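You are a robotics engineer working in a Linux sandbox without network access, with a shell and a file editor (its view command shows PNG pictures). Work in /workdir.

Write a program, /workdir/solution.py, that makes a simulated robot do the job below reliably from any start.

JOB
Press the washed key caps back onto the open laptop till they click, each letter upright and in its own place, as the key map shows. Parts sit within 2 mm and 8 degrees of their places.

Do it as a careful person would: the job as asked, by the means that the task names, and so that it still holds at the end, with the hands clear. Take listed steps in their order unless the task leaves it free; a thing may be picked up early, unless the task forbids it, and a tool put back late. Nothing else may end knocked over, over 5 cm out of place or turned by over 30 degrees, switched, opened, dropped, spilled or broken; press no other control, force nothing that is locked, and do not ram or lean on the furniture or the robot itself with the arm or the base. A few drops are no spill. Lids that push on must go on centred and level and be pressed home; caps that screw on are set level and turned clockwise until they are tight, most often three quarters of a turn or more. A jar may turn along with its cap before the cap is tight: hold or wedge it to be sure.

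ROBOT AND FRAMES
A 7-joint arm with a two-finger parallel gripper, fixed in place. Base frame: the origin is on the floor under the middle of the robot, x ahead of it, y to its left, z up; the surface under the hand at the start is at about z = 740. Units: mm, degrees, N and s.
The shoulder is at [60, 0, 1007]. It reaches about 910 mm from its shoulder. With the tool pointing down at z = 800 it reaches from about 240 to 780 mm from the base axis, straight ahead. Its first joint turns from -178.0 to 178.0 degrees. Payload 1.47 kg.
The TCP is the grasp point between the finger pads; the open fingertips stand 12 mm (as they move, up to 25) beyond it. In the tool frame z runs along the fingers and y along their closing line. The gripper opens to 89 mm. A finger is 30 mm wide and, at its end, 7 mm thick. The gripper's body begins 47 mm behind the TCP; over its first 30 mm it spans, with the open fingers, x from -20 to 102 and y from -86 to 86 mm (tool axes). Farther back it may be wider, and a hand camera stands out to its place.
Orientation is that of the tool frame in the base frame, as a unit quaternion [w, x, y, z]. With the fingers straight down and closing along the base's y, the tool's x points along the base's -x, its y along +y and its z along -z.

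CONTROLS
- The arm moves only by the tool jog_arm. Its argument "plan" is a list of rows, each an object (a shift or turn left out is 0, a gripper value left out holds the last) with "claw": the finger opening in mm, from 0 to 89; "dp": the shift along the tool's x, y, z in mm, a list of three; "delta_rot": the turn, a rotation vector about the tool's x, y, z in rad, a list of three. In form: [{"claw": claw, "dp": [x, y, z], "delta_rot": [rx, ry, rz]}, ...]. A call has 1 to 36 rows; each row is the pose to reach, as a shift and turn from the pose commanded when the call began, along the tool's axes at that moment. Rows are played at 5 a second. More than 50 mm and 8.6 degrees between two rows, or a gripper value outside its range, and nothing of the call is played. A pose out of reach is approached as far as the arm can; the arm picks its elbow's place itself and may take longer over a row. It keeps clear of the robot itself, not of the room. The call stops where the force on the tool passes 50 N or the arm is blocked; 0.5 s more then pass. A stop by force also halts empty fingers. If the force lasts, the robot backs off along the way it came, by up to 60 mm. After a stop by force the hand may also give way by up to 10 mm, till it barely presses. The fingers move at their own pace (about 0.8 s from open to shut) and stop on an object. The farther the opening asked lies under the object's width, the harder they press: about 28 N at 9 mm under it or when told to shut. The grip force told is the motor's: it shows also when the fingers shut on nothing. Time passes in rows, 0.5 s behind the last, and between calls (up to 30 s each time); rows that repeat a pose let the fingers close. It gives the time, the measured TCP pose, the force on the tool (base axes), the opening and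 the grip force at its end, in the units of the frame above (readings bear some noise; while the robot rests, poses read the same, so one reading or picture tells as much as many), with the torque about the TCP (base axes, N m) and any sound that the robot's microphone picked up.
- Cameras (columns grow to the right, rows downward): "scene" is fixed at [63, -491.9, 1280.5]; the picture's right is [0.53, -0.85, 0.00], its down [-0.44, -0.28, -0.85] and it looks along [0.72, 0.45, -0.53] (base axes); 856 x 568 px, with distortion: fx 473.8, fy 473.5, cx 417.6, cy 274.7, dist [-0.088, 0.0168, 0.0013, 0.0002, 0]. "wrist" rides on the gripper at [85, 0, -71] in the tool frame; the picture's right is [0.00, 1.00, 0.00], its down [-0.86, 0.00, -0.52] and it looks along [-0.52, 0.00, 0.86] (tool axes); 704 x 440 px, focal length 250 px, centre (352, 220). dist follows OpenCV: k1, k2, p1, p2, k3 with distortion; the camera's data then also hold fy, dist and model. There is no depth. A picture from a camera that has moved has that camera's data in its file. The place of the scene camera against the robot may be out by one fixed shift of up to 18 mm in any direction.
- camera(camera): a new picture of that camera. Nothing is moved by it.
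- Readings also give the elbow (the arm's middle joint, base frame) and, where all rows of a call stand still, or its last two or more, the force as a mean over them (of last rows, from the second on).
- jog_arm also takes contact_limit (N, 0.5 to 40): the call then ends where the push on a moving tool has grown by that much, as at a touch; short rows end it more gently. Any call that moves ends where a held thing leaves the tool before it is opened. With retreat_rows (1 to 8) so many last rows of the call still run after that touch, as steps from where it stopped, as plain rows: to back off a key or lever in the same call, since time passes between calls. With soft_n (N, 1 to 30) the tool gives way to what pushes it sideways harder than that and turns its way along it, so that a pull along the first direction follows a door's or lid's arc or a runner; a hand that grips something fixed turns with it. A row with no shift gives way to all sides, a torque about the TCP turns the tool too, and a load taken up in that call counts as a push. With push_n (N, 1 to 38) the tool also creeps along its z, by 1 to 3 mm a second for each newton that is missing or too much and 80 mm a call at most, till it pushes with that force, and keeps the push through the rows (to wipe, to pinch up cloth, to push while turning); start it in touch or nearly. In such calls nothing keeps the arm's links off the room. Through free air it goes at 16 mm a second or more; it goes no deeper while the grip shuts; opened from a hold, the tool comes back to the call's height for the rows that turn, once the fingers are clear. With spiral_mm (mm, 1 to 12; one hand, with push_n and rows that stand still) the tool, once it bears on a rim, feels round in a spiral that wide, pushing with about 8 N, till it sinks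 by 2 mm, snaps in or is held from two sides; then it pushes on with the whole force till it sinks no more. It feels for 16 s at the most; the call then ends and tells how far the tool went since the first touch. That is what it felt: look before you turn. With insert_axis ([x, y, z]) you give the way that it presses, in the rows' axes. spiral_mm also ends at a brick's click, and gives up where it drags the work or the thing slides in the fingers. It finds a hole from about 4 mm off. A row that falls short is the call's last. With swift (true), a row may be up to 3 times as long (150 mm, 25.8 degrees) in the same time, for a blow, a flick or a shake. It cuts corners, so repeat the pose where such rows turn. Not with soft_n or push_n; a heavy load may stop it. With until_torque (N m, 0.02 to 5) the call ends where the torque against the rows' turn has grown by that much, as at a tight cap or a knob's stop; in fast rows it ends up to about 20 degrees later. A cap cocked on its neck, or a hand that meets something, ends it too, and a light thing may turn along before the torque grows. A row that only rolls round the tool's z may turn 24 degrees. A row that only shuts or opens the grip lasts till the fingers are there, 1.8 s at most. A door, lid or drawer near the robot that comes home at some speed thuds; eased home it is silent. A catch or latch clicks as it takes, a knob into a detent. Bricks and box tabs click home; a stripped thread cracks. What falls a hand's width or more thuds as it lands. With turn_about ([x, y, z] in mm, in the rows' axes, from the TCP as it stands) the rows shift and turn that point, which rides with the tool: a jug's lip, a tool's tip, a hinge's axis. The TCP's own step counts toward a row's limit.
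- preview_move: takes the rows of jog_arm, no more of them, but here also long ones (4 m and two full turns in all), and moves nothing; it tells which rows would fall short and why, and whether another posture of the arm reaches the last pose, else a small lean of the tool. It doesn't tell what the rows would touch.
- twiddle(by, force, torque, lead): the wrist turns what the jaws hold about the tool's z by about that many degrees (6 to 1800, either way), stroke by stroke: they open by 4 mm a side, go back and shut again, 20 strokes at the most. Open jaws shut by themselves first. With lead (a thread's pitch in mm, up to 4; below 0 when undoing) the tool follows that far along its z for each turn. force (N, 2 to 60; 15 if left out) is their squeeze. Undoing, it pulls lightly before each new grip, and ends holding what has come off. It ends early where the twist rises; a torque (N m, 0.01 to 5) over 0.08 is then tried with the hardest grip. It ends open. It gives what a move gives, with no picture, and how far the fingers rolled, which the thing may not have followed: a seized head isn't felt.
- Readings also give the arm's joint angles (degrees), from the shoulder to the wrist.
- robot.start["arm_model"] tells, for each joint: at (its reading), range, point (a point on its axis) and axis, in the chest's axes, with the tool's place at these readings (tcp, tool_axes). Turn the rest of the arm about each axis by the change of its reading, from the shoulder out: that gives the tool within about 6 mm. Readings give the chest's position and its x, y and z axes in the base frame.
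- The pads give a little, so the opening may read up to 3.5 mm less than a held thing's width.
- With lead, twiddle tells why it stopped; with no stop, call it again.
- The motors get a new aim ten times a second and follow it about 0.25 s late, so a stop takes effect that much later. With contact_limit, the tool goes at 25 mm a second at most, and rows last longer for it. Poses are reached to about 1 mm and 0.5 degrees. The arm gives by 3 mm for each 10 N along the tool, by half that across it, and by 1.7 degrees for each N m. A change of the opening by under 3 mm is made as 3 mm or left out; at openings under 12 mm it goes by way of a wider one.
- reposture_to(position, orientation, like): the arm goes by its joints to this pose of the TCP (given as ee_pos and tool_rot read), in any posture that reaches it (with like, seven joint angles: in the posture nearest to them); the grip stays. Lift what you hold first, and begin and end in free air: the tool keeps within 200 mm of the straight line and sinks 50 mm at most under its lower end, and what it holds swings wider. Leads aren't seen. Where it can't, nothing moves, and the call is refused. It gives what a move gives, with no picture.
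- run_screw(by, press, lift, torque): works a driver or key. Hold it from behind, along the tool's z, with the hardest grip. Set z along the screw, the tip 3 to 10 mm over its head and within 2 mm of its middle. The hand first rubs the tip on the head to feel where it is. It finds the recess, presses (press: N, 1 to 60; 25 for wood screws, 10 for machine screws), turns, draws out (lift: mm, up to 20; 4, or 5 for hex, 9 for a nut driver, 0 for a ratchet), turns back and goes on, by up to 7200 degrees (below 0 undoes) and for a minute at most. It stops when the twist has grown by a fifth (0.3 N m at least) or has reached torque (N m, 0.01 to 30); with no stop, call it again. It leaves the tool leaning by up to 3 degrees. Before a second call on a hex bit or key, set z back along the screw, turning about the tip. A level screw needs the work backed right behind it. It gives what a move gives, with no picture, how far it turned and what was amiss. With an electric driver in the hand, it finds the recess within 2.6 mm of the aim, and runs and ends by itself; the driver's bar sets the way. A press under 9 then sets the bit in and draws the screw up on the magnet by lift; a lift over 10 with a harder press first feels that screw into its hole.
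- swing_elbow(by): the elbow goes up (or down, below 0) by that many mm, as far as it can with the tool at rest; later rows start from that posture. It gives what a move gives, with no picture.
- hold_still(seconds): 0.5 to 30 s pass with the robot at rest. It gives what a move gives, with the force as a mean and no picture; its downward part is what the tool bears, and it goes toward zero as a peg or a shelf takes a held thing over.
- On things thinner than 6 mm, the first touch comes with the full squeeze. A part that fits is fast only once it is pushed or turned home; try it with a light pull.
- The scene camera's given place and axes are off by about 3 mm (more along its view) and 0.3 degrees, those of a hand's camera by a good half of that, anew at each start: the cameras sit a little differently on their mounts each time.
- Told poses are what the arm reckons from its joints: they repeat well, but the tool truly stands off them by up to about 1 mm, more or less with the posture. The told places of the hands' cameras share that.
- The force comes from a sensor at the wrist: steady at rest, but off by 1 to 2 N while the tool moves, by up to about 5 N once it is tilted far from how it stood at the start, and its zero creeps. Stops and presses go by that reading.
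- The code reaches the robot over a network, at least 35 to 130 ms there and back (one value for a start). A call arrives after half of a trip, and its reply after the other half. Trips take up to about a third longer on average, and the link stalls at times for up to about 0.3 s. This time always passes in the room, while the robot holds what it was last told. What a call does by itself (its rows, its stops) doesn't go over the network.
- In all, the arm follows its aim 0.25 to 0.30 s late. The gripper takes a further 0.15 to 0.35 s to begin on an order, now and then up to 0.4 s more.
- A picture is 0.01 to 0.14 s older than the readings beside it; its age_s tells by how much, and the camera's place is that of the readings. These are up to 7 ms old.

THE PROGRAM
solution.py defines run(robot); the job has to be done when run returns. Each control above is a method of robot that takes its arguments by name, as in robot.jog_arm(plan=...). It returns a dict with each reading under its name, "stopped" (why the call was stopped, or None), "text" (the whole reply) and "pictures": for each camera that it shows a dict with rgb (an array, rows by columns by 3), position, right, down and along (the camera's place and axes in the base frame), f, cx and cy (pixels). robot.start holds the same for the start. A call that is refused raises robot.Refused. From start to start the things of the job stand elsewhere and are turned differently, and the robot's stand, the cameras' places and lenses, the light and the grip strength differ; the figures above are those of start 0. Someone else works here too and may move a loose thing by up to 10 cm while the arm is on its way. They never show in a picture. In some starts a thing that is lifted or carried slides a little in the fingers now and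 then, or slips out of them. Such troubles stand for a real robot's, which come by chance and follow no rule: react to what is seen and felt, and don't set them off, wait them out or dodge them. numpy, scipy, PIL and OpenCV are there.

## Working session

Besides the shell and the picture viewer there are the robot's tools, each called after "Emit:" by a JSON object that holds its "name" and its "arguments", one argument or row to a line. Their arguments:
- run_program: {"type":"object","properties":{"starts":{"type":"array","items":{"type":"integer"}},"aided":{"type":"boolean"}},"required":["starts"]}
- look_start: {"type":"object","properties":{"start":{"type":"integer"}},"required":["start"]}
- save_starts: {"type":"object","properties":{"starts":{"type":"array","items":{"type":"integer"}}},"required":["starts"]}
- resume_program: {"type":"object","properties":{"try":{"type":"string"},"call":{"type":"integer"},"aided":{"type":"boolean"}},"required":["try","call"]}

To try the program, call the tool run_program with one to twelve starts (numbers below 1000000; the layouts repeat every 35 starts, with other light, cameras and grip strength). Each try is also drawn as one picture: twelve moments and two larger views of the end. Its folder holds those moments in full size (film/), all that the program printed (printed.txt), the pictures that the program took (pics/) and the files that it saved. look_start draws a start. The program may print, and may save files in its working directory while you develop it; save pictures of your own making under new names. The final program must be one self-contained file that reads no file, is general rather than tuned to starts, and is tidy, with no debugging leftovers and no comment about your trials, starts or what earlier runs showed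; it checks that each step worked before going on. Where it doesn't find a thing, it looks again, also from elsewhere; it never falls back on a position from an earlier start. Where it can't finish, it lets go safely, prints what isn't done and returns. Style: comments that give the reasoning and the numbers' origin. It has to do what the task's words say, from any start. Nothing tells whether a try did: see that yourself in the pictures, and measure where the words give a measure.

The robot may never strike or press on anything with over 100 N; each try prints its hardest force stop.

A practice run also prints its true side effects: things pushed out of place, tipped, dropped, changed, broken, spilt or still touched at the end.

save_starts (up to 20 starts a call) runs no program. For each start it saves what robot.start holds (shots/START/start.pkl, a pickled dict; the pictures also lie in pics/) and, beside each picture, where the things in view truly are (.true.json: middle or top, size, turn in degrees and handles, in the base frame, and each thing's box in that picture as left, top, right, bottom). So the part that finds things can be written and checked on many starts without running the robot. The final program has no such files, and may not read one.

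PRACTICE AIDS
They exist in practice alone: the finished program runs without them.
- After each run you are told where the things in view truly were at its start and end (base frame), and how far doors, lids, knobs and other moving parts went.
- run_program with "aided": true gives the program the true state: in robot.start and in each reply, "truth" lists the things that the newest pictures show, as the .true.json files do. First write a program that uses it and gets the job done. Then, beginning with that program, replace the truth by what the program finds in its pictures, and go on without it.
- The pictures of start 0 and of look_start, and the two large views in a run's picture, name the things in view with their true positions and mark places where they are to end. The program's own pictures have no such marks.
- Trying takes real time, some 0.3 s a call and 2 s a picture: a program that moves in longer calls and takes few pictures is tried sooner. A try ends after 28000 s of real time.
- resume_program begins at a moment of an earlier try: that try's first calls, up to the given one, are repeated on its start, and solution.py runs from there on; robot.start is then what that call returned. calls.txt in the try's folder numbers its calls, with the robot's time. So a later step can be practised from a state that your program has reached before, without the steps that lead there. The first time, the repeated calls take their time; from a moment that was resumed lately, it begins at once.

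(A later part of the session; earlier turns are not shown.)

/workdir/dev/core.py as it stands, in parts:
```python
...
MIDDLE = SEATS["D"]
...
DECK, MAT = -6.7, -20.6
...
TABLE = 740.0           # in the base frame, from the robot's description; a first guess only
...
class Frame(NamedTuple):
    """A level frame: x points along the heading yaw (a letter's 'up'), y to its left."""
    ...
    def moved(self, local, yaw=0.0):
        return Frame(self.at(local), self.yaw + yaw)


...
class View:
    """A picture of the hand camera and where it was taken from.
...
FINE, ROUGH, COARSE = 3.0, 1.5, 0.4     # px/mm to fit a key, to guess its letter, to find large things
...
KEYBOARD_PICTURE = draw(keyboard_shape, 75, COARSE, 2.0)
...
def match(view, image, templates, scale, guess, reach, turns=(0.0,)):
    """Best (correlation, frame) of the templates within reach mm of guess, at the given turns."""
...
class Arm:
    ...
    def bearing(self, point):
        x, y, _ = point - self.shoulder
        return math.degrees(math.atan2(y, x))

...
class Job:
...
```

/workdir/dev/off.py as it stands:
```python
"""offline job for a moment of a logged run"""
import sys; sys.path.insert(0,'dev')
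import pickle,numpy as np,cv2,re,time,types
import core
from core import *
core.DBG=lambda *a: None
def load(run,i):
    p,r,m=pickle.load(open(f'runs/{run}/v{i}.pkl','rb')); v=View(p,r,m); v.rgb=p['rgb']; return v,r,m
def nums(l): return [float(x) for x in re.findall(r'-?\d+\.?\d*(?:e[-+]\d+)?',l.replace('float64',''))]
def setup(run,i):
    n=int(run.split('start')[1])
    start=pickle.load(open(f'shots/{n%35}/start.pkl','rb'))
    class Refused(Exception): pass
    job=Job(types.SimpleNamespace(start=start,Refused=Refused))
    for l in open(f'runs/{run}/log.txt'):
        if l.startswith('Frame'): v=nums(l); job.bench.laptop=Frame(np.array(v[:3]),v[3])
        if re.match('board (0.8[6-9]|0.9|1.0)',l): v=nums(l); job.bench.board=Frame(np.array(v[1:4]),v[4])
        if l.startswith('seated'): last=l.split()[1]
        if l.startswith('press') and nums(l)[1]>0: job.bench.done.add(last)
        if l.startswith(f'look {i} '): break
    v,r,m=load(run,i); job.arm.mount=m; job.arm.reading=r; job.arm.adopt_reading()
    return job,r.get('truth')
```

```bash
cd /workdir; for s in 42 43; do echo == $s; grep -n -B8 -A12 TROUBLE runs/022_start$s/log.txt | cut -c1-220 | head -40; grep ^Frame runs/022_start$s/log.txt;  grep '^board' runs/022_start$s/log.txt; done; grep -h -E "^(marks|seen)" runs/0[12]*/log.txt | sort | uniq -c
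```

```text
== 42
410-seated F 0.984 [ 0.01 -0.    0.  ] -2.4
411-seated V 0.977 [-0.  -0.4  0. ] -0.3
412-seated Z 0.987 [-0.1  0.1  0. ] 0.0
413-seated G 0.984 [0.05 0.06 0.  ] -3.2
414-shift 15 [-0.    0.42  0.  ]
415-remember 66
416-ADVANCE B 0.99 [795.7 -45.5 760.1] -4 [16. 16.]
417-grasp B -184 -180 -12.0
418:TROUBLE no clear way leads there
419-look 67 539
420-marks 6
421-fit [-0.636, 1.727, 0.004, 1.603, -0.277, -0.006, 2.49, 0.001, -0.001, -0.0]
422-marks 6
423-marks 1
424-marks 4
425-marks 6
426-fit [0.298, -0.422, 0.003, -1.817, -0.185, -0.005, 1.226, 0.001, -0.0, -0.0]
427-marks 6
428-marks 3
429-marks 1
430-marks 2
Frame(origin=array([ 631.94060034, -175.3538246 ,  761.19762705]), yaw=np.float64(-0.010046092525342887))
board 0.99 [717.3  -4.7 758.1] -2.0 [ True  True  True  True]
board 0.99 [716.8  -4.7 758.1] -2.0 [ True  True  True  True]
board 0.99 [716.9  -4.4 758.1] -2.0 [ True  True  True  True]
== 43
419-seated W 0.982 [-0.08  0.45  0.  ] 0.1
420-seated G 0.985 [ 0.09 -0.01  0.  ] -1.4
421-seated V 0.979 [-0.33 -0.02  0.  ] -2.1
422-seated A 0.982 [-0.14 -0.09  0.  ] 0.1
423-shift 15 [0.06 0.02 0.  ]
424-remember 66
425-ADVANCE B 0.99 [784.7 -59.3 760.3] 337 [16. 16.]
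426-grasp B -113 -90 -15.0
427:TROUBLE no clear way leads there
428-look 67 548
429-marks 1
430-marks 3
431-marks 2
432-marks 4
433-marks 4
434-marks 3
435-marks 1
436-marks 1
437-marks 2
438-marks 3
439-marks 15
Frame(origin=array([ 682.0544421 , -175.43394929,  761.40390782]), yaw=np.float64(0.005097181169003963))
board 0.98 [727.    7.7 758.3] -23.7 [ True  True  True  True]
board 0.99 [727.1   7.5 758.3] -23.7 [ True  True  True  True]
board 0.99 [727.3   7.8 758.3] -23.7 [ True  True  True  True]
     19 marks 0
    232 marks 1
      5 marks 10
      1 marks 10 [ 0.   -0.11  0.  ] [0.06 0.11 0.  ]
      1 marks 10 [ 0.01 -0.13  0.  ] [0.49 0.13 0.  ]
      1 marks 10 [ 0.05 -0.09  0.  ] [0.17 0.17 0.  ]
      1 marks 10 [ 0.05 -0.13  0.  ] [0.09 0.19 0.  ]
      1 marks 10 [ 0.06 -0.06  0.  ] [0.14 0.27 0.  ]
      1 marks 10 [ 0.06 -0.2   0.  ] [0.1  0.17 0.  ]
      1 marks 10 [ 0.08 -0.42  0.  ] [0.06 0.13 0.  ]
      1 marks 10 [ 0.08 -0.43  0.  ] [0.04 0.24 0.  ]
      1 marks 10 [ 0.09 -0.35  0.  ] [0.15 0.04 0.  ]
      1 marks 10 [ 0.11 -0.02  0.  ] [0.14 0.17 0.  ]
      1 marks 10 [ 0.13 -0.22  0.  ] [0.12 0.18 0.  ]
      1 marks 10 [ 0.16 -0.15  0.  ] [0.04 0.23 0.  ]
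      1 marks 10 [ 0.18 -0.03  0.  ] [0.08 0.13 0.  ]
      1 marks 10 [ 0.19 -0.01  0.  ] [0.06 0.14 0.  ]
      1 marks 10 [ 0.19 -0.09  0.  ] [0.27 0.25 0.  ]
      1 marks 10 [ 0.25 -0.18  0.  ] [0.07 0.11 0.  ]
      1 marks 10 [ 0.25 -0.53  0.  ] [0.07 0.14 0.  ]
      1 marks 10 [ 0.26 -0.11  0.  ] [0.11 0.16 0.  ]
      1 marks 10 [ 0.26 -0.19  0.  ] [0.25 0.18 0.  ]
      1 marks 10 [ 0.34 -0.12  0.  ] [0.09 0.21 0.  ]
      1 marks 10 [ 0.4 -0.5  0. ] [0.06 0.15 0.  ]
      1 marks 10 [ 0.44 -0.27  0.  ] [0.06 0.12 0.  ]
      1 marks 10 [-0.01  0.1   0.  ] [0.16 0.16 0.  ]
      1 marks 10 [-0.03 -0.21  0.  ] [0.05 0.16 0.  ]
      1 marks 10 [-0.05 -0.15  0.  ] [0.07 0.16 0.  ]
      1 marks 10 [-0.07  0.44  0.  ] [0.16 0.13 0.  ]
      1 marks 10 [-0.07 -0.1   0.  ] [0.16 0.17 0.  ]
      1 marks 10 [-0.08 -0.3   0.  ] [0.06 0.24 0.  ]
      1 marks 10 [-0.1   0.13  0.  ] [0.05 0.17 0.  ]
      1 marks 10 [-0.16  0.48  0.  ] [0.18 0.17 0.  ]
      1 marks 10 [-0.18  0.2   0.  ] [0.14 0.24 0.  ]
      1 marks 10 [-0.2   0.04  0.  ] [0.13 0.14 0.  ]
      1 marks 10 [-0.23 -0.07  0.  ] [0.15 0.19 0.  ]
      1 marks 10 [-0.25  0.09  0.  ] [0.12 0.37 0.  ]
      1 marks 10 [-0.3  -0.06  0.  ] [0.12 0.17 0.  ]
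      1 marks 10 [-0.31 -0.16  0.  ] [0.12 0.37 0.  ]
      1 marks 10 [-0.33 -0.19  0.  ] [0.07 0.12 0.  ]
      1 marks 10 [0.   0.45 0.  ] [0.15 0.22 0.  ]
      1 marks 10 [0.  0.2 0. ] [0.14 0.23 0.  ]
      1 marks 10 [0.05 0.04 0.  ] [0.07 0.18 0.  ]
      1 marks 10 [0.07 0.43 0.  ] [0.23 0.23 0.  ]
      1 marks 10 [0.08 0.03 0.  ] [0.12 0.16 0.  ]
      1 marks 10 [0.08 0.33 0.  ] [0.13 0.23 0.  ]
      1 marks 10 [0.08 0.35 0.  ] [0.15 0.19 0.  ]
      1 marks 10 [0.09 0.15 0.  ] [0.18 0.16 0.  ]
      1 marks 10 [0.1  0.22 0.  ] [0.07 0.09 0.  ]
      1 marks 10 [0.14 0.1  0.  ] [0.12 0.18 0.  ]
      1 marks 10 [0.15 0.19 0.  ] [0.13 0.22 0.  ]
      1 marks 10 [0.16 0.22 0.  ] [0.18 0.2  0.  ]
      1 marks 10 [0.19 0.13 0.  ] [0.43 0.25 0.  ]
      1 marks 10 [0.2  0.23 0.  ] [0.36 0.18 0.  ]
      1 marks 10 [0.2  0.28 0.  ] [0.07 0.17 0.  ]
      1 marks 10 [0.2  0.44 0.  ] [0.06 0.18 0.  ]
      1 marks 10 [0.26 0.02 0.  ] [0.24 0.23 0.  ]
      1 marks 10 [0.28 0.06 0.  ] [0.12 0.19 0.  ]
      1 marks 10 [0.3  0.18 0.  ] [0.1  0.21 0.  ]
      1 marks 10 [0.37 0.08 0.  ] [0.09 0.17 0.  ]
      1 marks 10 [0.4  0.01 0.  ] [0.14 0.23 0.  ]
      1 marks 10 [0.57 0.28 0.  ] [0.29 0.22 0.  ]
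      4 marks 11
      1 marks 11 [ 0.01 -0.08  0.  ] [0.05 0.1  0.  ]
      1 marks 11 [ 0.02 -0.13  0.  ] [0.03 0.09 0.  ]
      1 marks 11 [ 0.02 -0.32  0.  ] [0.15 0.57 0.  ]
      1 marks 11 [ 0.06 -0.08  0.  ] [0.13 0.16 0.  ]
      1 marks 11 [ 0.07 -0.46  0.  ] [0.37 0.41 0.  ]
      1 marks 11 [ 0.08 -0.15  0.  ] [0.15 0.4  0.  ]
      1 marks 11 [ 0.12 -0.1   0.  ] [0.06 0.18 0.  ]
      1 marks 11 [ 0.13 -0.03  0.  ] [0.08 0.12 0.  ]
      1 marks 11 [ 0.14 -0.3   0.  ] [0.08 0.15 0.  ]
      1 marks 11 [ 0.15 -0.08  0.  ] [0.11 0.13 0.  ]
      1 marks 11 [ 0.15 -0.26  0.  ] [0.11 0.18 0.  ]
      1 marks 11 [ 0.17 -0.13  0.  ] [0.07 0.11 0.  ]
      1 marks 11 [ 0.19 -0.06  0.  ] [0.08 0.13 0.  ]
      1 marks 11 [ 0.2  -0.09  0.  ] [0.13 0.16 0.  ]
      1 marks 11 [ 0.2  -0.14  0.  ] [0.05 0.14 0.  ]
      1 marks 11 [ 0.23 -0.22  0.  ] [0.1  0.17 0.  ]
      1 marks 11 [ 0.25 -0.05  0.  ] [0.08 0.13 0.  ]
      1 marks 11 [ 0.25 -0.34  0.  ] [0.06 0.1  0.  ]
      1 marks 11 [ 0.28 -0.34  0.  ] [0.1  0.22 0.  ]
      1 marks 11 [ 0.3  -0.02  0.  ] [0.06 0.08 0.  ]
      1 marks 11 [ 0.31 -0.1   0.  ] [0.13 0.11 0.  ]
      1 marks 11 [ 0.32 -0.29  0.  ] [0.05 0.07 0.  ]
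      1 marks 11 [-0.01  0.    0.  ] [0.15 0.17 0.  ]
      1 marks 11 [-0.01  0.13  0.  ] [0.11 0.38 0.  ]
      1 marks 11 [-0.02 -0.13  0.  ] [0.08 0.11 0.  ]
      1 marks 11 [-0.02 -0.13  0.  ] [0.28 0.12 0.  ]
      1 marks 11 [-0.03  0.16  0.  ] [0.12 0.35 0.  ]
      1 marks 11 [-0.03 -0.08  0.  ] [0.08 0.16 0.  ]
      1 marks 11 [-0.03 -0.25  0.  ] [0.09 0.15 0.  ]
      1 marks 11 [-0.09 -0.23  0.  ] [0.09 0.15 0.  ]
      1 marks 11 [-0.09 -0.34  0.  ] [0.15 0.37 0.  ]
      1 marks 11 [-0.1   0.07  0.  ] [0.16 0.2  0.  ]
      1 marks 11 [-0.1 -0.1  0. ] [0.05 0.14 0.  ]
      1 marks 11 [-0.11  0.05  0.  ] [0.08 0.16 0.  ]
      1 marks 11 [-0.11 -0.05  0.  ] [0.07 0.13 0.  ]
      1 marks 11 [-0.11 -0.1   0.  ] [0.03 0.12 0.  ]
      1 marks 11 [-0.13  0.01  0.  ] [0.07 0.07 0.  ]
      1 marks 11 [-0.13 -0.21  0.  ] [0.12 0.33 0.  ]
      1 marks 11 [-0.14  0.34  0.  ] [0.17 0.15 0.  ]
      1 marks 11 [-0.14  0.34  0.  ] [0.23 0.16 0.  ]
      1 marks 11 [-0.14 -0.46  0.  ] [0.04 0.1  0.  ]
      1 marks 11 [-0.19 -0.34  0.  ] [0.03 0.15 0.  ]
      1 marks 11 [-0.22  0.22  0.  ] [0.09 0.18 0.  ]
      1 marks 11 [-0.23 -0.13  0.  ] [0.09 0.13 0.  ]
      1 marks 11 [-0.26  0.05  0.  ] [0.14 0.11 0.  ]
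      1 marks 11 [-0.26 -0.39  0.  ] [0.14 0.12 0.  ]
      1 marks 11 [-0.27 -0.02  0.  ] [0.09 0.14 0.  ]
      1 marks 11 [-0.3  -0.07  0.  ] [0.11 0.18 0.  ]
      1 marks 11 [-0.3  -0.18  0.  ] [0.08 0.13 0.  ]
      1 marks 11 [-0.31  0.4   0.  ] [0.1  0.18 0.  ]
      1 marks 11 [-0.4  -0.12  0.  ] [0.12 0.16 0.  ]
      1 marks 11 [-0.48  0.1   0.  ] [0.07 0.17 0.  ]
      1 marks 11 [0.01 0.08 0.  ] [0.06 0.17 0.  ]
      1 marks 11 [0.04 0.39 0.  ] [0.15 0.2  0.  ]
      1 marks 11 [0.07 0.14 0.  ] [0.25 0.08 0.  ]
      1 marks 11 [0.1  0.08 0.  ] [0.08 0.12 0.  ]
      1 marks 11 [0.11 0.07 0.  ] [0.11 0.17 0.  ]
      1 marks 11 [0.13 0.27 0.  ] [0.15 0.17 0.  ]
      1 marks 11 [0.13 0.38 0.  ] [0.1  0.16 0.  ]
      1 marks 11 [0.15 0.21 0.  ] [0.06 0.1  0.  ]
      1 marks 11 [0.18 0.03 0.  ] [0.08 0.12 0.  ]
      1 marks 11 [0.21 0.04 0.  ] [0.05 0.11 0.  ]
      1 marks 11 [0.23 0.15 0.  ] [0.13 0.19 0.  ]
      1 marks 11 [0.25 0.28 0.  ] [0.1  0.08 0.  ]
      1 marks 11 [0.27 0.02 0.  ] [0.12 0.11 0.  ]
      1 marks 11 [0.36 0.04 0.  ] [0.11 0.19 0.  ]
      1 marks 11 [0.37 0.13 0.  ] [0.09 0.14 0.  ]
      1 marks 11 [0.48 0.04 0.  ] [0.09 0.1  0.  ]
    129 marks 12
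      1 marks 12 [ 0.02 -0.17  0.  ] [0.06 0.22 0.  ]
      1 marks 12 [ 0.03 -0.14  0.  ] [0.05 0.06 0.  ]
      1 marks 12 [ 0.03 -0.28  0.  ] [0.07 0.15 0.  ]
      1 marks 12 [ 0.03 -0.34  0.  ] [0.05 0.08 0.  ]
      1 marks 12 [ 0.07 -0.27  0.  ] [0.08 0.14 0.  ]
      1 marks 12 [ 0.08 -0.01  0.  ] [0.04 0.14 0.  ]
      1 marks 12 [ 0.12 -0.01  0.  ] [0.1  0.15 0.  ]
      1 marks 12 [ 0.14 -0.16  0.  ] [0.23 0.15 0.  ]
      1 marks 12 [ 0.16 -0.26  0.  ] [0.57 0.12 0.  ]
      1 marks 12 [ 0.17 -0.02  0.  ] [0.14 0.2  0.  ]
      1 marks 12 [ 0.18 -0.36  0.  ] [0.1  0.15 0.  ]
      1 marks 12 [ 0.19 -0.1   0.  ] [0.04 0.05 0.  ]
      1 marks 12 [ 0.23 -0.36  0.  ] [0.05 0.12 0.  ]
      1 marks 12 [ 0.24 -0.29  0.  ] [0.04 0.05 0.  ]
      1 marks 12 [ 0.26 -0.06  0.  ] [0.03 0.06 0.  ]
      1 marks 12 [ 0.29 -0.42  0.  ] [0.07 0.1  0.  ]
      1 marks 12 [-0.   -0.02  0.  ] [0.1  0.15 0.  ]
      1 marks 12 [-0.   -0.32  0.  ] [0.14 0.14 0.  ]
      1 marks 12 [-0.01  0.35  0.  ] [0.09 0.16 0.  ]
      1 marks 12 [-0.02  0.07  0.  ] [0.1  0.15 0.  ]
      1 marks 12 [-0.03  0.13  0.  ] [0.1  0.11 0.  ]
      1 marks 12 [-0.03  0.4   0.  ] [0.11 0.16 0.  ]
      1 marks 12 [-0.03 -0.15  0.  ] [0.04 0.05 0.  ]
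      1 marks 12 [-0.04  0.27  0.  ] [0.18 0.2  0.  ]
      1 marks 12 [-0.04  0.29  0.  ] [0.14 0.2  0.  ]
      1 marks 12 [-0.05 -0.23  0.  ] [0.14 0.16 0.  ]
      1 marks 12 [-0.07  0.44  0.  ] [0.16 0.12 0.  ]
      1 marks 12 [-0.07 -0.01  0.  ] [0.17 0.16 0.  ]
      1 marks 12 [-0.09 -0.    0.  ] [0.12 0.18 0.  ]
      1 marks 12 [-0.09 -0.1   0.  ] [0.1  0.18 0.  ]
      1 marks 12 [-0.1   0.27  0.  ] [0.17 0.21 0.  ]
      1 marks 12 [-0.14 -0.26  0.  ] [0.13 0.19 0.  ]
      1 marks 12 [-0.16  0.06  0.  ] [0.04 0.05 0.  ]
      1 marks 12 [-0.18  0.11  0.  ] [0.16 0.22 0.  ]
      1 marks 12 [-0.19 -0.28  0.  ] [0.13 0.32 0.  ]
      1 marks 12 [-0.22 -0.14  0.  ] [0.06 0.14 0.  ]
      1 marks 12 [-0.3   0.42  0.  ] [0.06 0.12 0.  ]
      1 marks 12 [-0.3  -0.03  0.  ] [0.1  0.18 0.  ]
      1 marks 12 [-0.31  0.47  0.  ] [0.16 0.21 0.  ]
      1 marks 12 [-0.43  0.08  0.  ] [0.26 0.2  0.  ]
      1 marks 12 [-0.44  0.37  0.  ] [0.18 0.22 0.  ]
      1 marks 12 [-0.48 -0.17  0.  ] [0.04 0.15 0.  ]
      1 marks 12 [0.   0.35 0.  ] [0.26 0.15 0.  ]
      1 marks 12 [0.01 0.1  0.  ] [0.09 0.12 0.  ]
      1 marks 12 [0.07 0.23 0.  ] [0.03 0.08 0.  ]
      1 marks 12 [0.1  0.57 0.  ] [0.08 0.18 0.  ]
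      1 marks 12 [0.11 0.21 0.  ] [0.12 0.25 0.  ]
      1 marks 12 [0.18 0.01 0.  ] [0.14 0.16 0.  ]
      1 marks 12 [0.18 0.22 0.  ] [0.2 0.3 0. ]
      1 marks 12 [0.18 0.32 0.  ] [0.13 0.16 0.  ]
      1 marks 12 [0.18 0.44 0.  ] [0.14 0.11 0.  ]
      1 marks 12 [0.2  0.29 0.  ] [0.11 0.14 0.  ]
      1 marks 12 [0.2  0.35 0.  ] [0.11 0.16 0.  ]
      1 marks 12 [0.22 0.14 0.  ] [0.1  0.19 0.  ]
      1 marks 12 [0.22 0.17 0.  ] [0.17 0.2  0.  ]
      1 marks 12 [0.23 0.09 0.  ] [0.03 0.05 0.  ]
      1 marks 12 [0.3  0.01 0.  ] [0.06 0.18 0.  ]
      1 marks 12 [0.31 0.13 0.  ] [0.16 0.18 0.  ]
      1 marks 12 [0.35 0.15 0.  ] [0.18 0.14 0.  ]
      1 marks 12 [0.43 0.03 0.  ] [0.17 0.2  0.  ]
      1 marks 12 [0.46 0.2  0.  ] [0.16 0.18 0.  ]
      1 marks 12 [0.5  0.49 0.  ] [0.13 0.19 0.  ]
      1 marks 12 [0.56 0.38 0.  ] [0.12 0.09 0.  ]
      5 marks 13
      1 marks 13 [ 0.01 -0.09  0.  ] [0.2  0.23 0.  ]
      1 marks 13 [ 0.01 -0.2   0.  ] [0.05 0.13 0.  ]
      1 marks 13 [ 0.01 -0.36  0.  ] [0.05 0.14 0.  ]
      1 marks 13 [ 0.02 -0.34  0.  ] [0.07 0.15 0.  ]
      1 marks 13 [ 0.05 -0.03  0.  ] [0.08 0.15 0.  ]
      1 marks 13 [ 0.05 -0.08  0.  ] [0.17 0.22 0.  ]
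      1 marks 13 [ 0.06 -0.11  0.  ] [0.17 0.18 0.  ]
      1 marks 13 [ 0.08 -0.14  0.  ] [0.11 0.19 0.  ]
      1 marks 13 [ 0.08 -0.18  0.  ] [0.04 0.12 0.  ]
      1 marks 13 [ 0.09 -0.42  0.  ] [0.12 0.1  0.  ]
      1 marks 13 [ 0.1  -0.08  0.  ] [0.09 0.16 0.  ]
      1 marks 13 [ 0.1  -0.24  0.  ] [0.07 0.13 0.  ]
      1 marks 13 [ 0.11 -0.11  0.  ] [0.1  0.16 0.  ]
      1 marks 13 [ 0.16 -0.06  0.  ] [0.09 0.17 0.  ]
      1 marks 13 [ 0.17 -0.02  0.  ] [0.11 0.19 0.  ]
      1 marks 13 [ 0.18 -0.04  0.  ] [0.06 0.17 0.  ]
      1 marks 13 [ 0.2  -0.16  0.  ] [0.05 0.18 0.  ]
      1 marks 13 [ 0.23 -0.24  0.  ] [0.1  0.15 0.  ]
      1 marks 13 [ 0.23 -0.32  0.  ] [0.05 0.09 0.  ]
      1 marks 13 [ 0.23 -0.36  0.  ] [0.1  0.18 0.  ]
      1 marks 13 [ 0.25 -0.12  0.  ] [0.04 0.1  0.  ]
      1 marks 13 [ 0.25 -0.37  0.  ] [0.06 0.15 0.  ]
      1 marks 13 [ 0.34 -0.16  0.  ] [0.04 0.14 0.  ]
      1 marks 13 [ 0.47 -0.15  0.  ] [0.1  0.16 0.  ]
      1 marks 13 [-0.    0.15  0.  ] [0.09 0.17 0.  ]
      1 marks 13 [-0.   -0.02  0.  ] [0.17 0.18 0.  ]
      1 marks 13 [-0.03  0.23  0.  ] [0.15 0.18 0.  ]
      1 marks 13 [-0.03 -0.12  0.  ] [0.05 0.15 0.  ]
      1 marks 13 [-0.06  0.28  0.  ] [0.06 0.17 0.  ]
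      1 marks 13 [-0.06  0.58  0.  ] [0.14 0.17 0.  ]
      1 marks 13 [-0.08  0.18  0.  ] [0.14 0.19 0.  ]
      1 marks 13 [-0.1   0.45  0.  ] [0.17 0.19 0.  ]
      1 marks 13 [-0.1  -0.24  0.  ] [0.09 0.16 0.  ]
      1 marks 13 [-0.12  0.1   0.  ] [0.13 0.2  0.  ]
      1 marks 13 [-0.13 -0.06  0.  ] [0.08 0.14 0.  ]
      1 marks 13 [-0.15  0.14  0.  ] [0.18 0.2  0.  ]
      1 marks 13 [-0.15 -0.06  0.  ] [0.12 0.18 0.  ]
      1 marks 13 [-0.16  0.12  0.  ] [0.07 0.14 0.  ]
      1 marks 13 [-0.17 -0.26  0.  ] [0.04 0.11 0.  ]
      1 marks 13 [-0.18  0.01  0.  ] [0.03 0.1  0.  ]
      1 marks 13 [-0.18 -0.13  0.  ] [0.14 0.57 0.  ]
      1 marks 13 [-0.19  0.    0.  ] [0.15 0.18 0.  ]
      1 marks 13 [-0.19  0.17  0.  ] [0.07 0.14 0.  ]
      1 marks 13 [-0.21 -0.09  0.  ] [0.09 0.16 0.  ]
      1 marks 13 [-0.24  0.13  0.  ] [0.06 0.11 0.  ]
      1 marks 13 [-0.25  0.15  0.  ] [0.08 0.19 0.  ]
      1 marks 13 [-0.26  0.01  0.  ] [0.14 0.18 0.  ]
      1 marks 13 [-0.32  0.51  0.  ] [0.19 0.21 0.  ]
      1 marks 13 [-0.32 -0.12  0.  ] [0.11 0.21 0.  ]
      1 marks 13 [-0.56  0.23  0.  ] [0.17 0.22 0.  ]
      1 marks 13 [0.02 0.03 0.  ] [0.08 0.13 0.  ]
      1 marks 13 [0.02 0.12 0.  ] [0.18 0.23 0.  ]
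      1 marks 13 [0.03 0.17 0.  ] [0.07 0.15 0.  ]
      1 marks 13 [0.04 0.06 0.  ] [0.06 0.14 0.  ]
      1 marks 13 [0.06 0.21 0.  ] [0.05 0.15 0.  ]
      1 marks 13 [0.08 0.08 0.  ] [0.09 0.11 0.  ]
      1 marks 13 [0.09 0.02 0.  ] [0.18 0.18 0.  ]
      1 marks 13 [0.09 0.18 0.  ] [0.16 0.19 0.  ]
      1 marks 13 [0.1  0.01 0.  ] [0.06 0.06 0.  ]
      1 marks 13 [0.1  0.04 0.  ] [0.04 0.1  0.  ]
      1 marks 13 [0.11 0.23 0.  ] [0.08 0.19 0.  ]
      1 marks 13 [0.12 0.09 0.  ] [0.08 0.16 0.  ]
      1 marks 13 [0.12 0.16 0.  ] [0.05 0.14 0.  ]
      1 marks 13 [0.13 0.14 0.  ] [0.15 0.19 0.  ]
      1 marks 13 [0.13 0.3  0.  ] [0.11 0.17 0.  ]
      1 marks 13 [0.14 0.38 0.  ] [0.07 0.15 0.  ]
      1 marks 13 [0.15 0.1  0.  ] [0.15 0.13 0.  ]
      1 marks 13 [0.16 0.22 0.  ] [0.1  0.17 0.  ]
      1 marks 13 [0.17 0.03 0.  ] [0.16 0.21 0.  ]
      1 marks 13 [0.2  0.19 0.  ] [0.15 0.13 0.  ]
      1 marks 13 [0.26 0.07 0.  ] [0.14 0.14 0.  ]
      1 marks 13 [0.27 0.09 0.  ] [0.18 0.19 0.  ]
      1 marks 13 [0.29 0.03 0.  ] [0.04 0.12 0.  ]
      1 marks 13 [0.29 0.24 0.  ] [0.17 0.18 0.  ]
      1 marks 13 [0.31 0.38 0.  ] [0.17 0.2  0.  ]
      1 marks 13 [0.49 0.08 0.  ] [0.05 0.13 0.  ]
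      1 marks 13 [0.72 0.03 0.  ] [0.17 0.19 0.  ]
     78 marks 14
      1 marks 14 [ 0.02 -0.    0.  ] [0.15 0.16 0.  ]
      1 marks 14 [ 0.04 -0.02  0.  ] [0.14 0.2  0.  ]
      1 marks 14 [ 0.05 -0.18  0.  ] [0.03 0.04 0.  ]
      1 marks 14 [ 0.06 -0.06  0.  ] [0.04 0.06 0.  ]
      1 marks 14 [ 0.07 -0.15  0.  ] [0.02 0.04 0.  ]
      1 marks 14 [ 0.07 -0.15  0.  ] [0.04 0.04 0.  ]
      1 marks 14 [ 0.1  -0.29  0.  ] [0.05 0.11 0.  ]
      1 marks 14 [ 0.12 -0.17  0.  ] [0.05 0.03 0.  ]
      1 marks 14 [ 0.12 -0.23  0.  ] [0.08 0.18 0.  ]
      1 marks 14 [ 0.14 -0.01  0.  ] [0.04 0.04 0.  ]
      1 marks 14 [ 0.18 -0.01  0.  ] [0.03 0.03 0.  ]
      1 marks 14 [ 0.19 -0.11  0.  ] [0.15 0.18 0.  ]
      1 marks 14 [ 0.19 -0.22  0.  ] [0.04 0.05 0.  ]
      1 marks 14 [ 0.27 -0.36  0.  ] [0.04 0.04 0.  ]
      1 marks 14 [ 0.3  -0.18  0.  ] [0.14 0.2  0.  ]
      1 marks 14 [ 0.34 -0.29  0.  ] [0.02 0.15 0.  ]
      1 marks 14 [ 0.41 -0.15  0.  ] [0.03 0.05 0.  ]
      1 marks 14 [-0.    0.13  0.  ] [0.17 0.21 0.  ]
      1 marks 14 [-0.02  0.15  0.  ] [0.25 0.15 0.  ]
      1 marks 14 [-0.03 -0.01  0.  ] [0.15 0.23 0.  ]
      1 marks 14 [-0.04  0.16  0.  ] [0.09 0.3  0.  ]
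      1 marks 14 [-0.04  0.24  0.  ] [0.17 0.18 0.  ]
      1 marks 14 [-0.04 -0.08  0.  ] [0.04 0.04 0.  ]
      1 marks 14 [-0.05  0.18  0.  ] [0.04 0.22 0.  ]
      1 marks 14 [-0.05  0.37  0.  ] [0.18 0.19 0.  ]
      1 marks 14 [-0.05  0.39  0.  ] [0.17 0.21 0.  ]
      1 marks 14 [-0.07 -0.12  0.  ] [0.11 0.18 0.  ]
      1 marks 14 [-0.07 -0.16  0.  ] [0.19 0.26 0.  ]
      1 marks 14 [-0.08 -0.13  0.  ] [0.14 0.23 0.  ]
      1 marks 14 [-0.11  0.22  0.  ] [0.05 0.14 0.  ]
      1 marks 14 [-0.13  0.48  0.  ] [0.17 0.18 0.  ]
      1 marks 14 [-0.13 -0.01  0.  ] [0.17 0.22 0.  ]
      1 marks 14 [-0.14  0.1   0.  ] [0.14 0.19 0.  ]
      1 marks 14 [-0.16  0.42  0.  ] [0.23 0.17 0.  ]
      1 marks 14 [-0.2   0.37  0.  ] [0.17 0.27 0.  ]
      1 marks 14 [-0.2  -0.02  0.  ] [0.02 0.05 0.  ]
      1 marks 14 [-0.23  0.22  0.  ] [0.26 0.23 0.  ]
      1 marks 14 [-0.23 -0.09  0.  ] [0.04 0.05 0.  ]
      1 marks 14 [-0.36  0.17  0.  ] [0.08 0.18 0.  ]
      1 marks 14 [-0.45  0.43  0.  ] [0.23 0.15 0.  ]
      1 marks 14 [-0.58  0.12  0.  ] [0.13 0.19 0.  ]
      1 marks 14 [0.01 0.14 0.  ] [0.08 0.2  0.  ]
      1 marks 14 [0.03 0.05 0.  ] [0.2 0.2 0. ]
      1 marks 14 [0.03 0.18 0.  ] [0.17 0.2  0.  ]
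      1 marks 14 [0.04 0.08 0.  ] [0.2  0.21 0.  ]
      1 marks 14 [0.04 0.3  0.  ] [0.06 0.14 0.  ]
      1 marks 14 [0.06 0.25 0.  ] [0.15 0.21 0.  ]
      1 marks 14 [0.09 0.27 0.  ] [0.16 0.18 0.  ]
      1 marks 14 [0.09 0.28 0.  ] [0.23 0.16 0.  ]
      1 marks 14 [0.12 0.16 0.  ] [0.15 0.2  0.  ]
      1 marks 14 [0.13 0.12 0.  ] [0.05 0.06 0.  ]
      1 marks 14 [0.13 0.32 0.  ] [0.12 0.17 0.  ]
      1 marks 14 [0.14 0.07 0.  ] [0.18 0.19 0.  ]
      1 marks 14 [0.14 0.18 0.  ] [0.17 0.22 0.  ]
      1 marks 14 [0.15 0.02 0.  ] [0.11 0.16 0.  ]
      1 marks 14 [0.17 0.1  0.  ] [0.17 0.19 0.  ]
      1 marks 14 [0.19 0.12 0.  ] [0.04 0.05 0.  ]
      1 marks 14 [0.2  0.08 0.  ] [0.04 0.04 0.  ]
      1 marks 14 [0.21 0.01 0.  ] [0.15 0.18 0.  ]
      1 marks 14 [0.22 0.17 0.  ] [0.06 0.14 0.  ]
      1 marks 14 [0.24 0.16 0.  ] [0.03 0.04 0.  ]
      1 marks 14 [0.26 0.46 0.  ] [0.15 0.17 0.  ]
      1 marks 14 [0.29 0.45 0.  ] [0.16 0.2  0.  ]
      1 marks 14 [0.38 0.27 0.  ] [0.16 0.23 0.  ]
      1 marks 14 [0.51 0.3  0.  ] [0.16 0.18 0.  ]
    479 marks 15
      1 marks 15 [ 0.31 -0.05  0.  ] [0.16 0.22 0.  ]
      1 marks 15 [-0.06  0.08  0.  ] [0.19 0.2  0.  ]
      1 marks 15 [-0.1  -0.23  0.  ] [0.16 0.2  0.  ]
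      1 marks 15 [-0.14 -0.1   0.  ] [0.15 0.2  0.  ]
      1 marks 15 [-0.19 -0.09  0.  ] [0.21 0.21 0.  ]
      1 marks 15 [-0.21  0.15  0.  ] [0.19 0.22 0.  ]
      1 marks 15 [-0.28  0.24  0.  ] [0.17 0.16 0.  ]
      1 marks 15 [-0.61 -0.22  0.  ] [0.19 0.19 0.  ]
      1 marks 15 [0.03 0.03 0.  ] [0.17 0.18 0.  ]
      1 marks 15 [0.05 0.01 0.  ] [0.19 0.2  0.  ]
      1 marks 15 [0.05 0.09 0.  ] [0.06 0.14 0.  ]
      1 marks 15 [0.06 0.22 0.  ] [0.19 0.2  0.  ]
      1 marks 15 [0.07 0.31 0.  ] [0.15 0.2  0.  ]
      1 marks 15 [0.17 0.11 0.  ] [0.2  0.23 0.  ]
      1 marks 15 [0.17 0.12 0.  ] [0.18 0.17 0.  ]
    171 marks 2
     87 marks 3
     83 marks 4
      1 marks 4 [ 0.07 -0.09  0.  ] [0.08 0.16 0.  ]
      1 marks 4 [ 0.35 -0.09  0.  ] [0.1  0.15 0.  ]
      1 marks 4 [-0.01 -0.36  0.  ] [0.09 0.13 0.  ]
      1 marks 4 [-0.02  0.28  0.  ] [0.08 0.19 0.  ]
      1 marks 4 [-0.04  0.18  0.  ] [0.04 0.14 0.  ]
      1 marks 4 [-0.16  0.17  0.  ] [0.13 0.1  0.  ]
      1 marks 4 [0.09 0.39 0.  ] [0.07 0.15 0.  ]
      1 marks 4 [0.12 0.24 0.  ] [0.04 0.15 0.  ]
      1 marks 4 [0.27 0.92 0.  ] [0.07 0.34 0.  ]
      1 marks 4 [0.52 0.02 0.  ] [0.07 0.09 0.  ]
     36 marks 5
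      1 marks 5 [ 0.07 -0.35  0.  ] [0.13 0.14 0.  ]
      1 marks 5 [ 0.17 -0.08  0.  ] [0.1  0.15 0.  ]
      1 marks 5 [ 0.22 -0.31  0.  ] [0.1  0.17 0.  ]
      1 marks 5 [-0.  -0.2  0. ] [0.13 0.13 0.  ]
      1 marks 5 [-0.05 -0.21  0.  ] [0.12 0.19 0.  ]
      1 marks 5 [-0.08 -0.15  0.  ] [0.1  0.15 0.  ]
      1 marks 5 [-0.24  0.18  0.  ] [0.17 0.19 0.  ]
      1 marks 5 [-0.28  0.02  0.  ] [0.12 0.16 0.  ]
      1 marks 5 [-0.29 -0.23  0.  ] [0.45 0.2  0.  ]
      1 marks 5 [-0.48 -0.01  0.  ] [0.25 0.22 0.  ]
      1 marks 5 [0.04 0.02 0.  ] [0.11 0.18 0.  ]
      1 marks 5 [0.06 0.22 0.  ] [0.1  0.17 0.  ]
      1 marks 5 [0.15 0.14 0.  ] [0.11 0.1  0.  ]
      1 marks 5 [0.32 0.23 0.  ] [0.14 0.2  0.  ]
      1 marks 5 [0.4  0.25 0.  ] [0.11 0.2  0.  ]
      1 marks 5 [0.45 0.4  0.  ] [0.09 0.1  0.  ]
     14 marks 6
      1 marks 6 [ 0.16 -0.2   0.  ] [0.08 0.12 0.  ]
      1 marks 6 [ 0.17 -0.2   0.  ] [0.04 0.2  0.  ]
      1 marks 6 [ 0.23 -0.04  0.  ] [0.03 0.14 0.  ]
      1 marks 6 [ 0.35 -0.16  0.  ] [0.11 0.04 0.  ]
      1 marks 6 [ 0.38 -0.28  0.  ] [0.34 0.28 0.  ]
      1 marks 6 [-0.01 -0.16  0.  ] [0.07 0.08 0.  ]
      1 marks 6 [-0.05  0.13  0.  ] [0.07 0.08 0.  ]
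      1 marks 6 [-0.09  0.23  0.  ] [0.07 0.12 0.  ]
      1 marks 6 [-0.11  0.2   0.  ] [0.04 0.09 0.  ]
      1 marks 6 [-0.12  0.28  0.  ] [0.41 0.17 0.  ]
      1 marks 6 [-0.12 -0.35  0.  ] [0.17 0.16 0.  ]
      1 marks 6 [-0.17 -0.14  0.  ] [0.1  0.13 0.  ]
      1 marks 6 [-0.24  0.34  0.  ] [0.08 0.23 0.  ]
      1 marks 6 [-0.27  0.24  0.  ] [0.47 0.15 0.  ]
      1 marks 6 [-0.5   0.26  0.  ] [0.15 0.23 0.  ]
      1 marks 6 [-0.6  -0.12  0.  ] [0.16 0.2  0.  ]
      1 marks 6 [-0.9   0.08  0.  ] [0.17 0.2  0.  ]
      1 marks 6 [0.01 0.37 0.  ] [0.17 0.14 0.  ]
      1 marks 6 [0.14 0.29 0.  ] [0.09 0.09 0.  ]
      1 marks 6 [0.15 0.03 0.  ] [0.05 0.12 0.  ]
      1 marks 6 [0.19 0.37 0.  ] [0.09 0.21 0.  ]
     11 marks 7
      1 marks 7 [ 0.06 -0.03  0.  ] [0.21 0.3  0.  ]
      1 marks 7 [ 0.2  -0.08  0.  ] [0.05 0.15 0.  ]
      1 marks 7 [ 0.22 -0.04  0.  ] [0.06 0.26 0.  ]
      1 marks 7 [ 0.29 -0.08  0.  ] [0.07 0.13 0.  ]
      1 marks 7 [-0.02 -0.1   0.  ] [0.23 0.2  0.  ]
      1 marks 7 [-0.06 -0.26  0.  ] [0.43 0.16 0.  ]
      1 marks 7 [-0.09  0.17  0.  ] [0.04 0.12 0.  ]
      1 marks 7 [-0.17 -0.08  0.  ] [0.09 0.1  0.  ]
      1 marks 7 [-0.17 -0.24  0.  ] [0.08 0.13 0.  ]
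      1 marks 7 [-0.19 -0.12  0.  ] [0.08 0.13 0.  ]
      1 marks 7 [0.03 0.1  0.  ] [0.07 0.14 0.  ]
      1 marks 7 [0.08 0.6  0.  ] [0.37 0.12 0.  ]
      1 marks 7 [0.1  0.05 0.  ] [0.12 0.22 0.  ]
      1 marks 7 [0.17 0.08 0.  ] [0.5 0.2 0. ]
      1 marks 7 [0.23 0.15 0.  ] [0.19 0.29 0.  ]
      1 marks 7 [0.24 0.33 0.  ] [0.15 0.22 0.  ]
      1 marks 7 [0.32 0.18 0.  ] [0.08 0.15 0.  ]
      1 marks 7 [0.32 0.65 0.  ] [0.05 0.11 0.  ]
      1 marks 7 [0.36 0.36 0.  ] [0.05 0.12 0.  ]
     15 marks 8
      1 marks 8 [ 0.03 -0.22  0.  ] [0.4  0.62 0.  ]
      1 marks 8 [ 0.05 -0.23  0.  ] [0.05 0.19 0.  ]
      1 marks 8 [ 0.13 -0.09  0.  ] [0.06 0.22 0.  ]
      1 marks 8 [ 0.14 -0.07  0.  ] [0.13 0.3  0.  ]
      1 marks 8 [ 0.19 -0.06  0.  ] [0.07 0.11 0.  ]
      1 marks 8 [ 0.19 -0.32  0.  ] [0.06 0.1  0.  ]
      1 marks 8 [ 0.3  -0.34  0.  ] [0.08 0.08 0.  ]
      1 marks 8 [ 0.3  -0.51  0.  ] [0.1  0.18 0.  ]
      1 marks 8 [ 0.31 -0.46  0.  ] [0.08 0.11 0.  ]
      1 marks 8 [ 0.33 -0.04  0.  ] [0.16 0.13 0.  ]
      1 marks 8 [ 0.34 -0.01  0.  ] [0.13 0.21 0.  ]
      1 marks 8 [ 0.47 -0.02  0.  ] [0.07 0.19 0.  ]
      1 marks 8 [-0.    0.04  0.  ] [0.18 0.15 0.  ]
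      1 marks 8 [-0.05  0.06  0.  ] [0.09 0.08 0.  ]
      1 marks 8 [-0.05  0.15  0.  ] [0.21 0.23 0.  ]
      1 marks 8 [-0.05  0.29  0.  ] [0.16 0.56 0.  ]
      1 marks 8 [-0.09  0.21  0.  ] [0.1  0.11 0.  ]
      1 marks 8 [-0.11  0.09  0.  ] [0.05 0.28 0.  ]
      1 marks 8 [-0.12  0.17  0.  ] [0.1  0.16 0.  ]
      1 marks 8 [-0.12  0.19  0.  ] [0.15 0.32 0.  ]
      1 marks 8 [-0.14 -0.2   0.  ] [0.05 0.2  0.  ]
      1 marks 8 [-0.24  0.06  0.  ] [0.08 0.07 0.  ]
      1 marks 8 [-0.24  0.4   0.  ] [0.07 0.07 0.  ]
      1 marks 8 [-0.25  0.37  0.  ] [0.05 0.2  0.  ]
      1 marks 8 [-0.27 -0.1   0.  ] [0.2  0.45 0.  ]
      1 marks 8 [-0.62 -0.68  0.  ] [0.32 0.09 0.  ]
      1 marks 8 [0.01 0.24 0.  ] [0.06 0.16 0.  ]
      1 marks 8 [0.02 0.05 0.  ] [0.06 0.09 0.  ]
      1 marks 8 [0.02 0.35 0.  ] [0.13 0.16 0.  ]
      1 marks 8 [0.05 0.04 0.  ] [0.19 0.23 0.  ]
      1 marks 8 [0.08 0.02 0.  ] [0.11 0.23 0.  ]
      1 marks 8 [0.09 0.3  0.  ] [0.31 0.17 0.  ]
      1 marks 8 [0.11 0.34 0.  ] [0.09 0.09 0.  ]
      1 marks 8 [0.11 0.48 0.  ] [0.25 0.12 0.  ]
      1 marks 8 [0.14 0.33 0.  ] [0.08 0.09 0.  ]
      1 marks 8 [0.15 0.25 0.  ] [0.21 0.22 0.  ]
      1 marks 8 [0.15 0.43 0.  ] [0.21 0.11 0.  ]
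      1 marks 8 [0.16 0.14 0.  ] [0.08 0.21 0.  ]
      1 marks 8 [0.21 0.23 0.  ] [0.14 0.09 0.  ]
      1 marks 8 [0.26 0.15 0.  ] [0.07 0.29 0.  ]
      1 marks 8 [0.55 0.26 0.  ] [0.17 0.19 0.  ]
      8 marks 9
      1 marks 9 [ 0.01 -0.02  0.  ] [0.15 0.18 0.  ]
      1 marks 9 [ 0.06 -0.29  0.  ] [0.13 0.17 0.  ]
      1 marks 9 [ 0.09 -0.    0.  ] [0.07 0.1  0.  ]
      1 marks 9 [ 0.1  -0.22  0.  ] [0.1  0.48 0.  ]
      1 marks 9 [ 0.1  -0.25  0.  ] [0.11 0.27 0.  ]
      1 marks 9 [ 0.11 -0.18  0.  ] [0.05 0.1  0.  ]
      1 marks 9 [ 0.2  -0.03  0.  ] [0.09 0.1  0.  ]
      1 marks 9 [ 0.25 -0.06  0.  ] [0.15 0.26 0.  ]
      1 marks 9 [ 0.26 -0.17  0.  ] [0.16 0.18 0.  ]
      1 marks 9 [ 0.39 -0.27  0.  ] [0.16 0.2  0.  ]
      1 marks 9 [-0.01  0.    0.  ] [0.27 0.24 0.  ]
      1 marks 9 [-0.03 -0.27  0.  ] [0.15 0.14 0.  ]
      1 marks 9 [-0.05 -0.31  0.  ] [0.08 0.08 0.  ]
      1 marks 9 [-0.08  0.35  0.  ] [0.21 0.25 0.  ]
      1 marks 9 [-0.16  0.24  0.  ] [0.16 0.22 0.  ]
      1 marks 9 [-0.16 -0.24  0.  ] [0.34 0.13 0.  ]
      1 marks 9 [-0.31  0.42  0.  ] [0.18 0.23 0.  ]
      1 marks 9 [-0.38 -0.45  0.  ] [0.06 0.03 0.  ]
      1 marks 9 [-0.4   0.08  0.  ] [0.08 0.11 0.  ]
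      1 marks 9 [-0.67 -0.04  0.  ] [0.09 0.23 0.  ]
      1 marks 9 [0.01 0.12 0.  ] [0.13 0.2  0.  ]
      1 marks 9 [0.02 0.01 0.  ] [0.07 0.17 0.  ]
      1 marks 9 [0.03 0.07 0.  ] [0.05 0.09 0.  ]
      1 marks 9 [0.04 0.07 0.  ] [0.13 0.19 0.  ]
      1 marks 9 [0.05 0.15 0.  ] [0.07 0.1  0.  ]
      1 marks 9 [0.07 0.24 0.  ] [0.23 0.15 0.  ]
      1 marks 9 [0.12 0.23 0.  ] [0.27 0.26 0.  ]
      1 marks 9 [0.12 0.57 0.  ] [0.05 0.15 0.  ]
      1 marks 9 [0.14 0.15 0.  ] [0.14 0.17 0.  ]
      1 marks 9 [0.25 0.12 0.  ] [0.05 0.12 0.  ]
      1 marks 9 [0.26 0.16 0.  ] [0.38 0.19 0.  ]
      1 marks 9 [0.53 0.36 0.  ] [0.13 0.17 0.  ]
      1 seen [12, 12, 12]
     58 seen [15, 15, 15]
      1 seen [15, 15]
```

Emit:
{"name": "save_starts", "arguments": {
  "starts": [41,51,53,54,55,56,57,58,59,60,61,62,63,64,65,66,67,68,69,70]
}}

```text
shots/41: start.pkl, pics/000_scene.true.json, pics/000_wrist.true.json
shots/51: start.pkl, pics/000_scene.true.json, pics/000_wrist.true.json
shots/53: start.pkl, pics/000_scene.true.json, pics/000_wrist.true.json
shots/54: start.pkl, pics/000_scene.true.json, pics/000_wrist.true.json
shots/55: start.pkl, pics/000_scene.true.json, pics/000_wrist.true.json
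shots/56: start.pkl, pics/000_scene.true.json, pics/000_wrist.true.json
shots/57: start.pkl, pics/000_scene.true.json, pics/000_wrist.true.json
shots/58: start.pkl, pics/000_scene.true.json, pics/000_wrist.true.json
shots/59: start.pkl, pics/000_scene.true.json, pics/000_wrist.true.json
shots/60: start.pkl, pics/000_scene.true.json, pics/000_wrist.true.json
shots/61: start.pkl, pics/000_scene.true.json, pics/000_wrist.true.json
shots/62: start.pkl, pics/000_scene.true.json, pics/000_wrist.true.json
shots/63: start.pkl, pics/000_scene.true.json, pics/000_wrist.true.json
shots/64: start.pkl, pics/000_scene.true.json, pics/000_wrist.true.json
shots/65: start.pkl, pics/000_scene.true.json, pics/000_wrist.true.json
shots/66: start.pkl, pics/000_scene.true.json, pics/000_wrist.true.json
shots/67: start.pkl, pics/000_scene.true.json, pics/000_wrist.true.json
shots/68: start.pkl, pics/000_scene.true.json, pics/000_wrist.true.json
shots/69: start.pkl, pics/000_scene.true.json, pics/000_wrist.true.json
shots/70: start.pkl, pics/000_scene.true.json, pics/000_wrist.true.json
```

```bash
cd /workdir; cat > dev/t26.py <<'E'
import sys; sys.path.insert(0,'dev')
from off import *
import json,glob,os
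for d in sorted(glob.glob('shots/*'),key=lambda s:int(s.split('/')[1])):
    start=pickle.load(open(d+'/start.pkl','rb'))
    job=Job(types.SimpleNamespace(start=start,Refused=Exception)); arm=job.arm
    view=View(start['pictures']['wrist'],start,arm.mount)
    ahead = Frame(np.r_[view.tcp[:2], TABLE - MAT], arm.bearing(view.tcp)).moved([150, 0, 0])
    score, middle = match(view, view.grey, [KEYBOARD_PICTURE], COARSE, ahead, 650, np.arange(-90.0, 90, 4))
    t=json.load(open(d+'/pics/000_scene.true.json'))
    t=t if isinstance(t,list) else t.get('things',t)
    lap=[x for x in t if 'laptop' in x['name']][0]
    m=np.array(lap.get('middle',lap.get('top')))[:2]+[-19,100]+MIDDLE[:2]
    print(d[6:],round(score,2),(middle.origin[:2]-m).round(),round(middle.yaw),'true',m.round(),'tcp',view.tcp.round(),'sh',arm.shoulder.round())
E
python3 dev/t26.py
```

```text
Traceback (most recent call last):
  File "/workdir/dev/t26.py", line 12, in <module>
    lap=[x for x in t if 'laptop' in x['name']][0]
        ~~~~~~~~~~~~~~~~~~~~~~~~~~~~~~~~~~~~~~~^^^
IndexError: list index out of range
```

```bash
cd /workdir; head -c 700 shots/41/pics/000_scene.true.json; echo; cat dev/t20.py | head -30; grep -l "true.json" dev/*.py
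```

```text
{"time_s": 0.0, "things": [{"name": "key cap", "centre": [647.0, 74.0, 757.0], "size": [16.0, 16.0, 6.0], "yaw": -98.0, "tilt": 0, "foot_top_z": [754.0, 760.0], "box": [582, 405, 594, 413]}, {"name": "key cap", "centre": [602.0, 42.0, 757.0], "size": [16.0, 16.0, 6.0], "yaw": -98.0, "tilt": 0, "foot_top_z": [754.0, 760.0], "box": [574, 421, 587, 431]}, {"name": "key cap", "centre": [642.0, 37.0, 757.0], "size": [16.0, 16.0, 6.0], "yaw": -98.0, "tilt": 0, "foot_top_z": [754.0, 760.0], "box": [593, 418, 604, 427]}, {"name": "key cap", "centre": [716.0, -12.0, 757.0], "size": [16.0, 16.0, 6.0], "yaw": -8.0, "tilt": 0, "foot_top_z": [754.0, 760.0], "box": [639, 423, 651, 433]}, {"name": "key cap
import sys; sys.path.insert(0,'dev')
from t12 import *
# usage: run  x y z  ids...   : flattened crops round a base point
run=sys.argv[1]; p=np.array(list(map(float,sys.argv[2:5]))); ims=[]
for i in sys.argv[5:]:
    v,r,_=load(run,i); im=v.flatten(v.rgb,Frame(p,0.0),30,5.0)[...,::-1].copy(); cv2.putText(im,i,(5,20),0,0.7,(0,255,255),2); ims.append(im)
    sp=glyph_spots(v,p,15)
    for s in sp:
        sc,l,fr=read_cap(v,s); print(i,l,round(sc,3),round(match(v,v.light,CORNER_PICTURES,FINE,fr,3,(-10,0,10))[0],3),is_legend(v,sc,fr))
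while len(ims)%4: ims.append(ims[0]*0)
cv2.imwrite('out/show.png',np.vstack([np.hstack(ims[i:i+4]) for i in range(0,len(ims),4)]))
dev/mont.py
dev/t2.py
dev/t26.py
```

```bash
cd /workdir; python3 -c "
import json
for f in ('scene','wrist'):
  print([(x['name'],x.get('centre')) for x in json.load(open(f'shots/41/pics/000_{f}.true.json'))['things'] if x['name']!='key cap'])"
```

```text
[('white drying board', [681.0, 31.0, 749.0])]
[('white drying board', [681.0, 31.0, 749.0])]
```

```bash
cd /workdir; sed -i "s/'laptop' in x/'board' in x/; s/m=np.array(lap.get.*/m=np.array(lap['centre'][:2])/; s/(middle.origin\[:2\]-m).round()/middle.origin[:2].round()/" dev/t26.py; python3 dev/t26.py | sed 's/  */ /g'
```

```text
Traceback (most recent call last):
  File "/workdir/dev/t26.py", line 12, in <module>
    lap=[x for x in t if 'board' in x['name']][0]
        ~~~~~~~~~~~~~~~~~~~~~~~~~~~~~~~~~~~~~~^^^
IndexError: list index out of range
```

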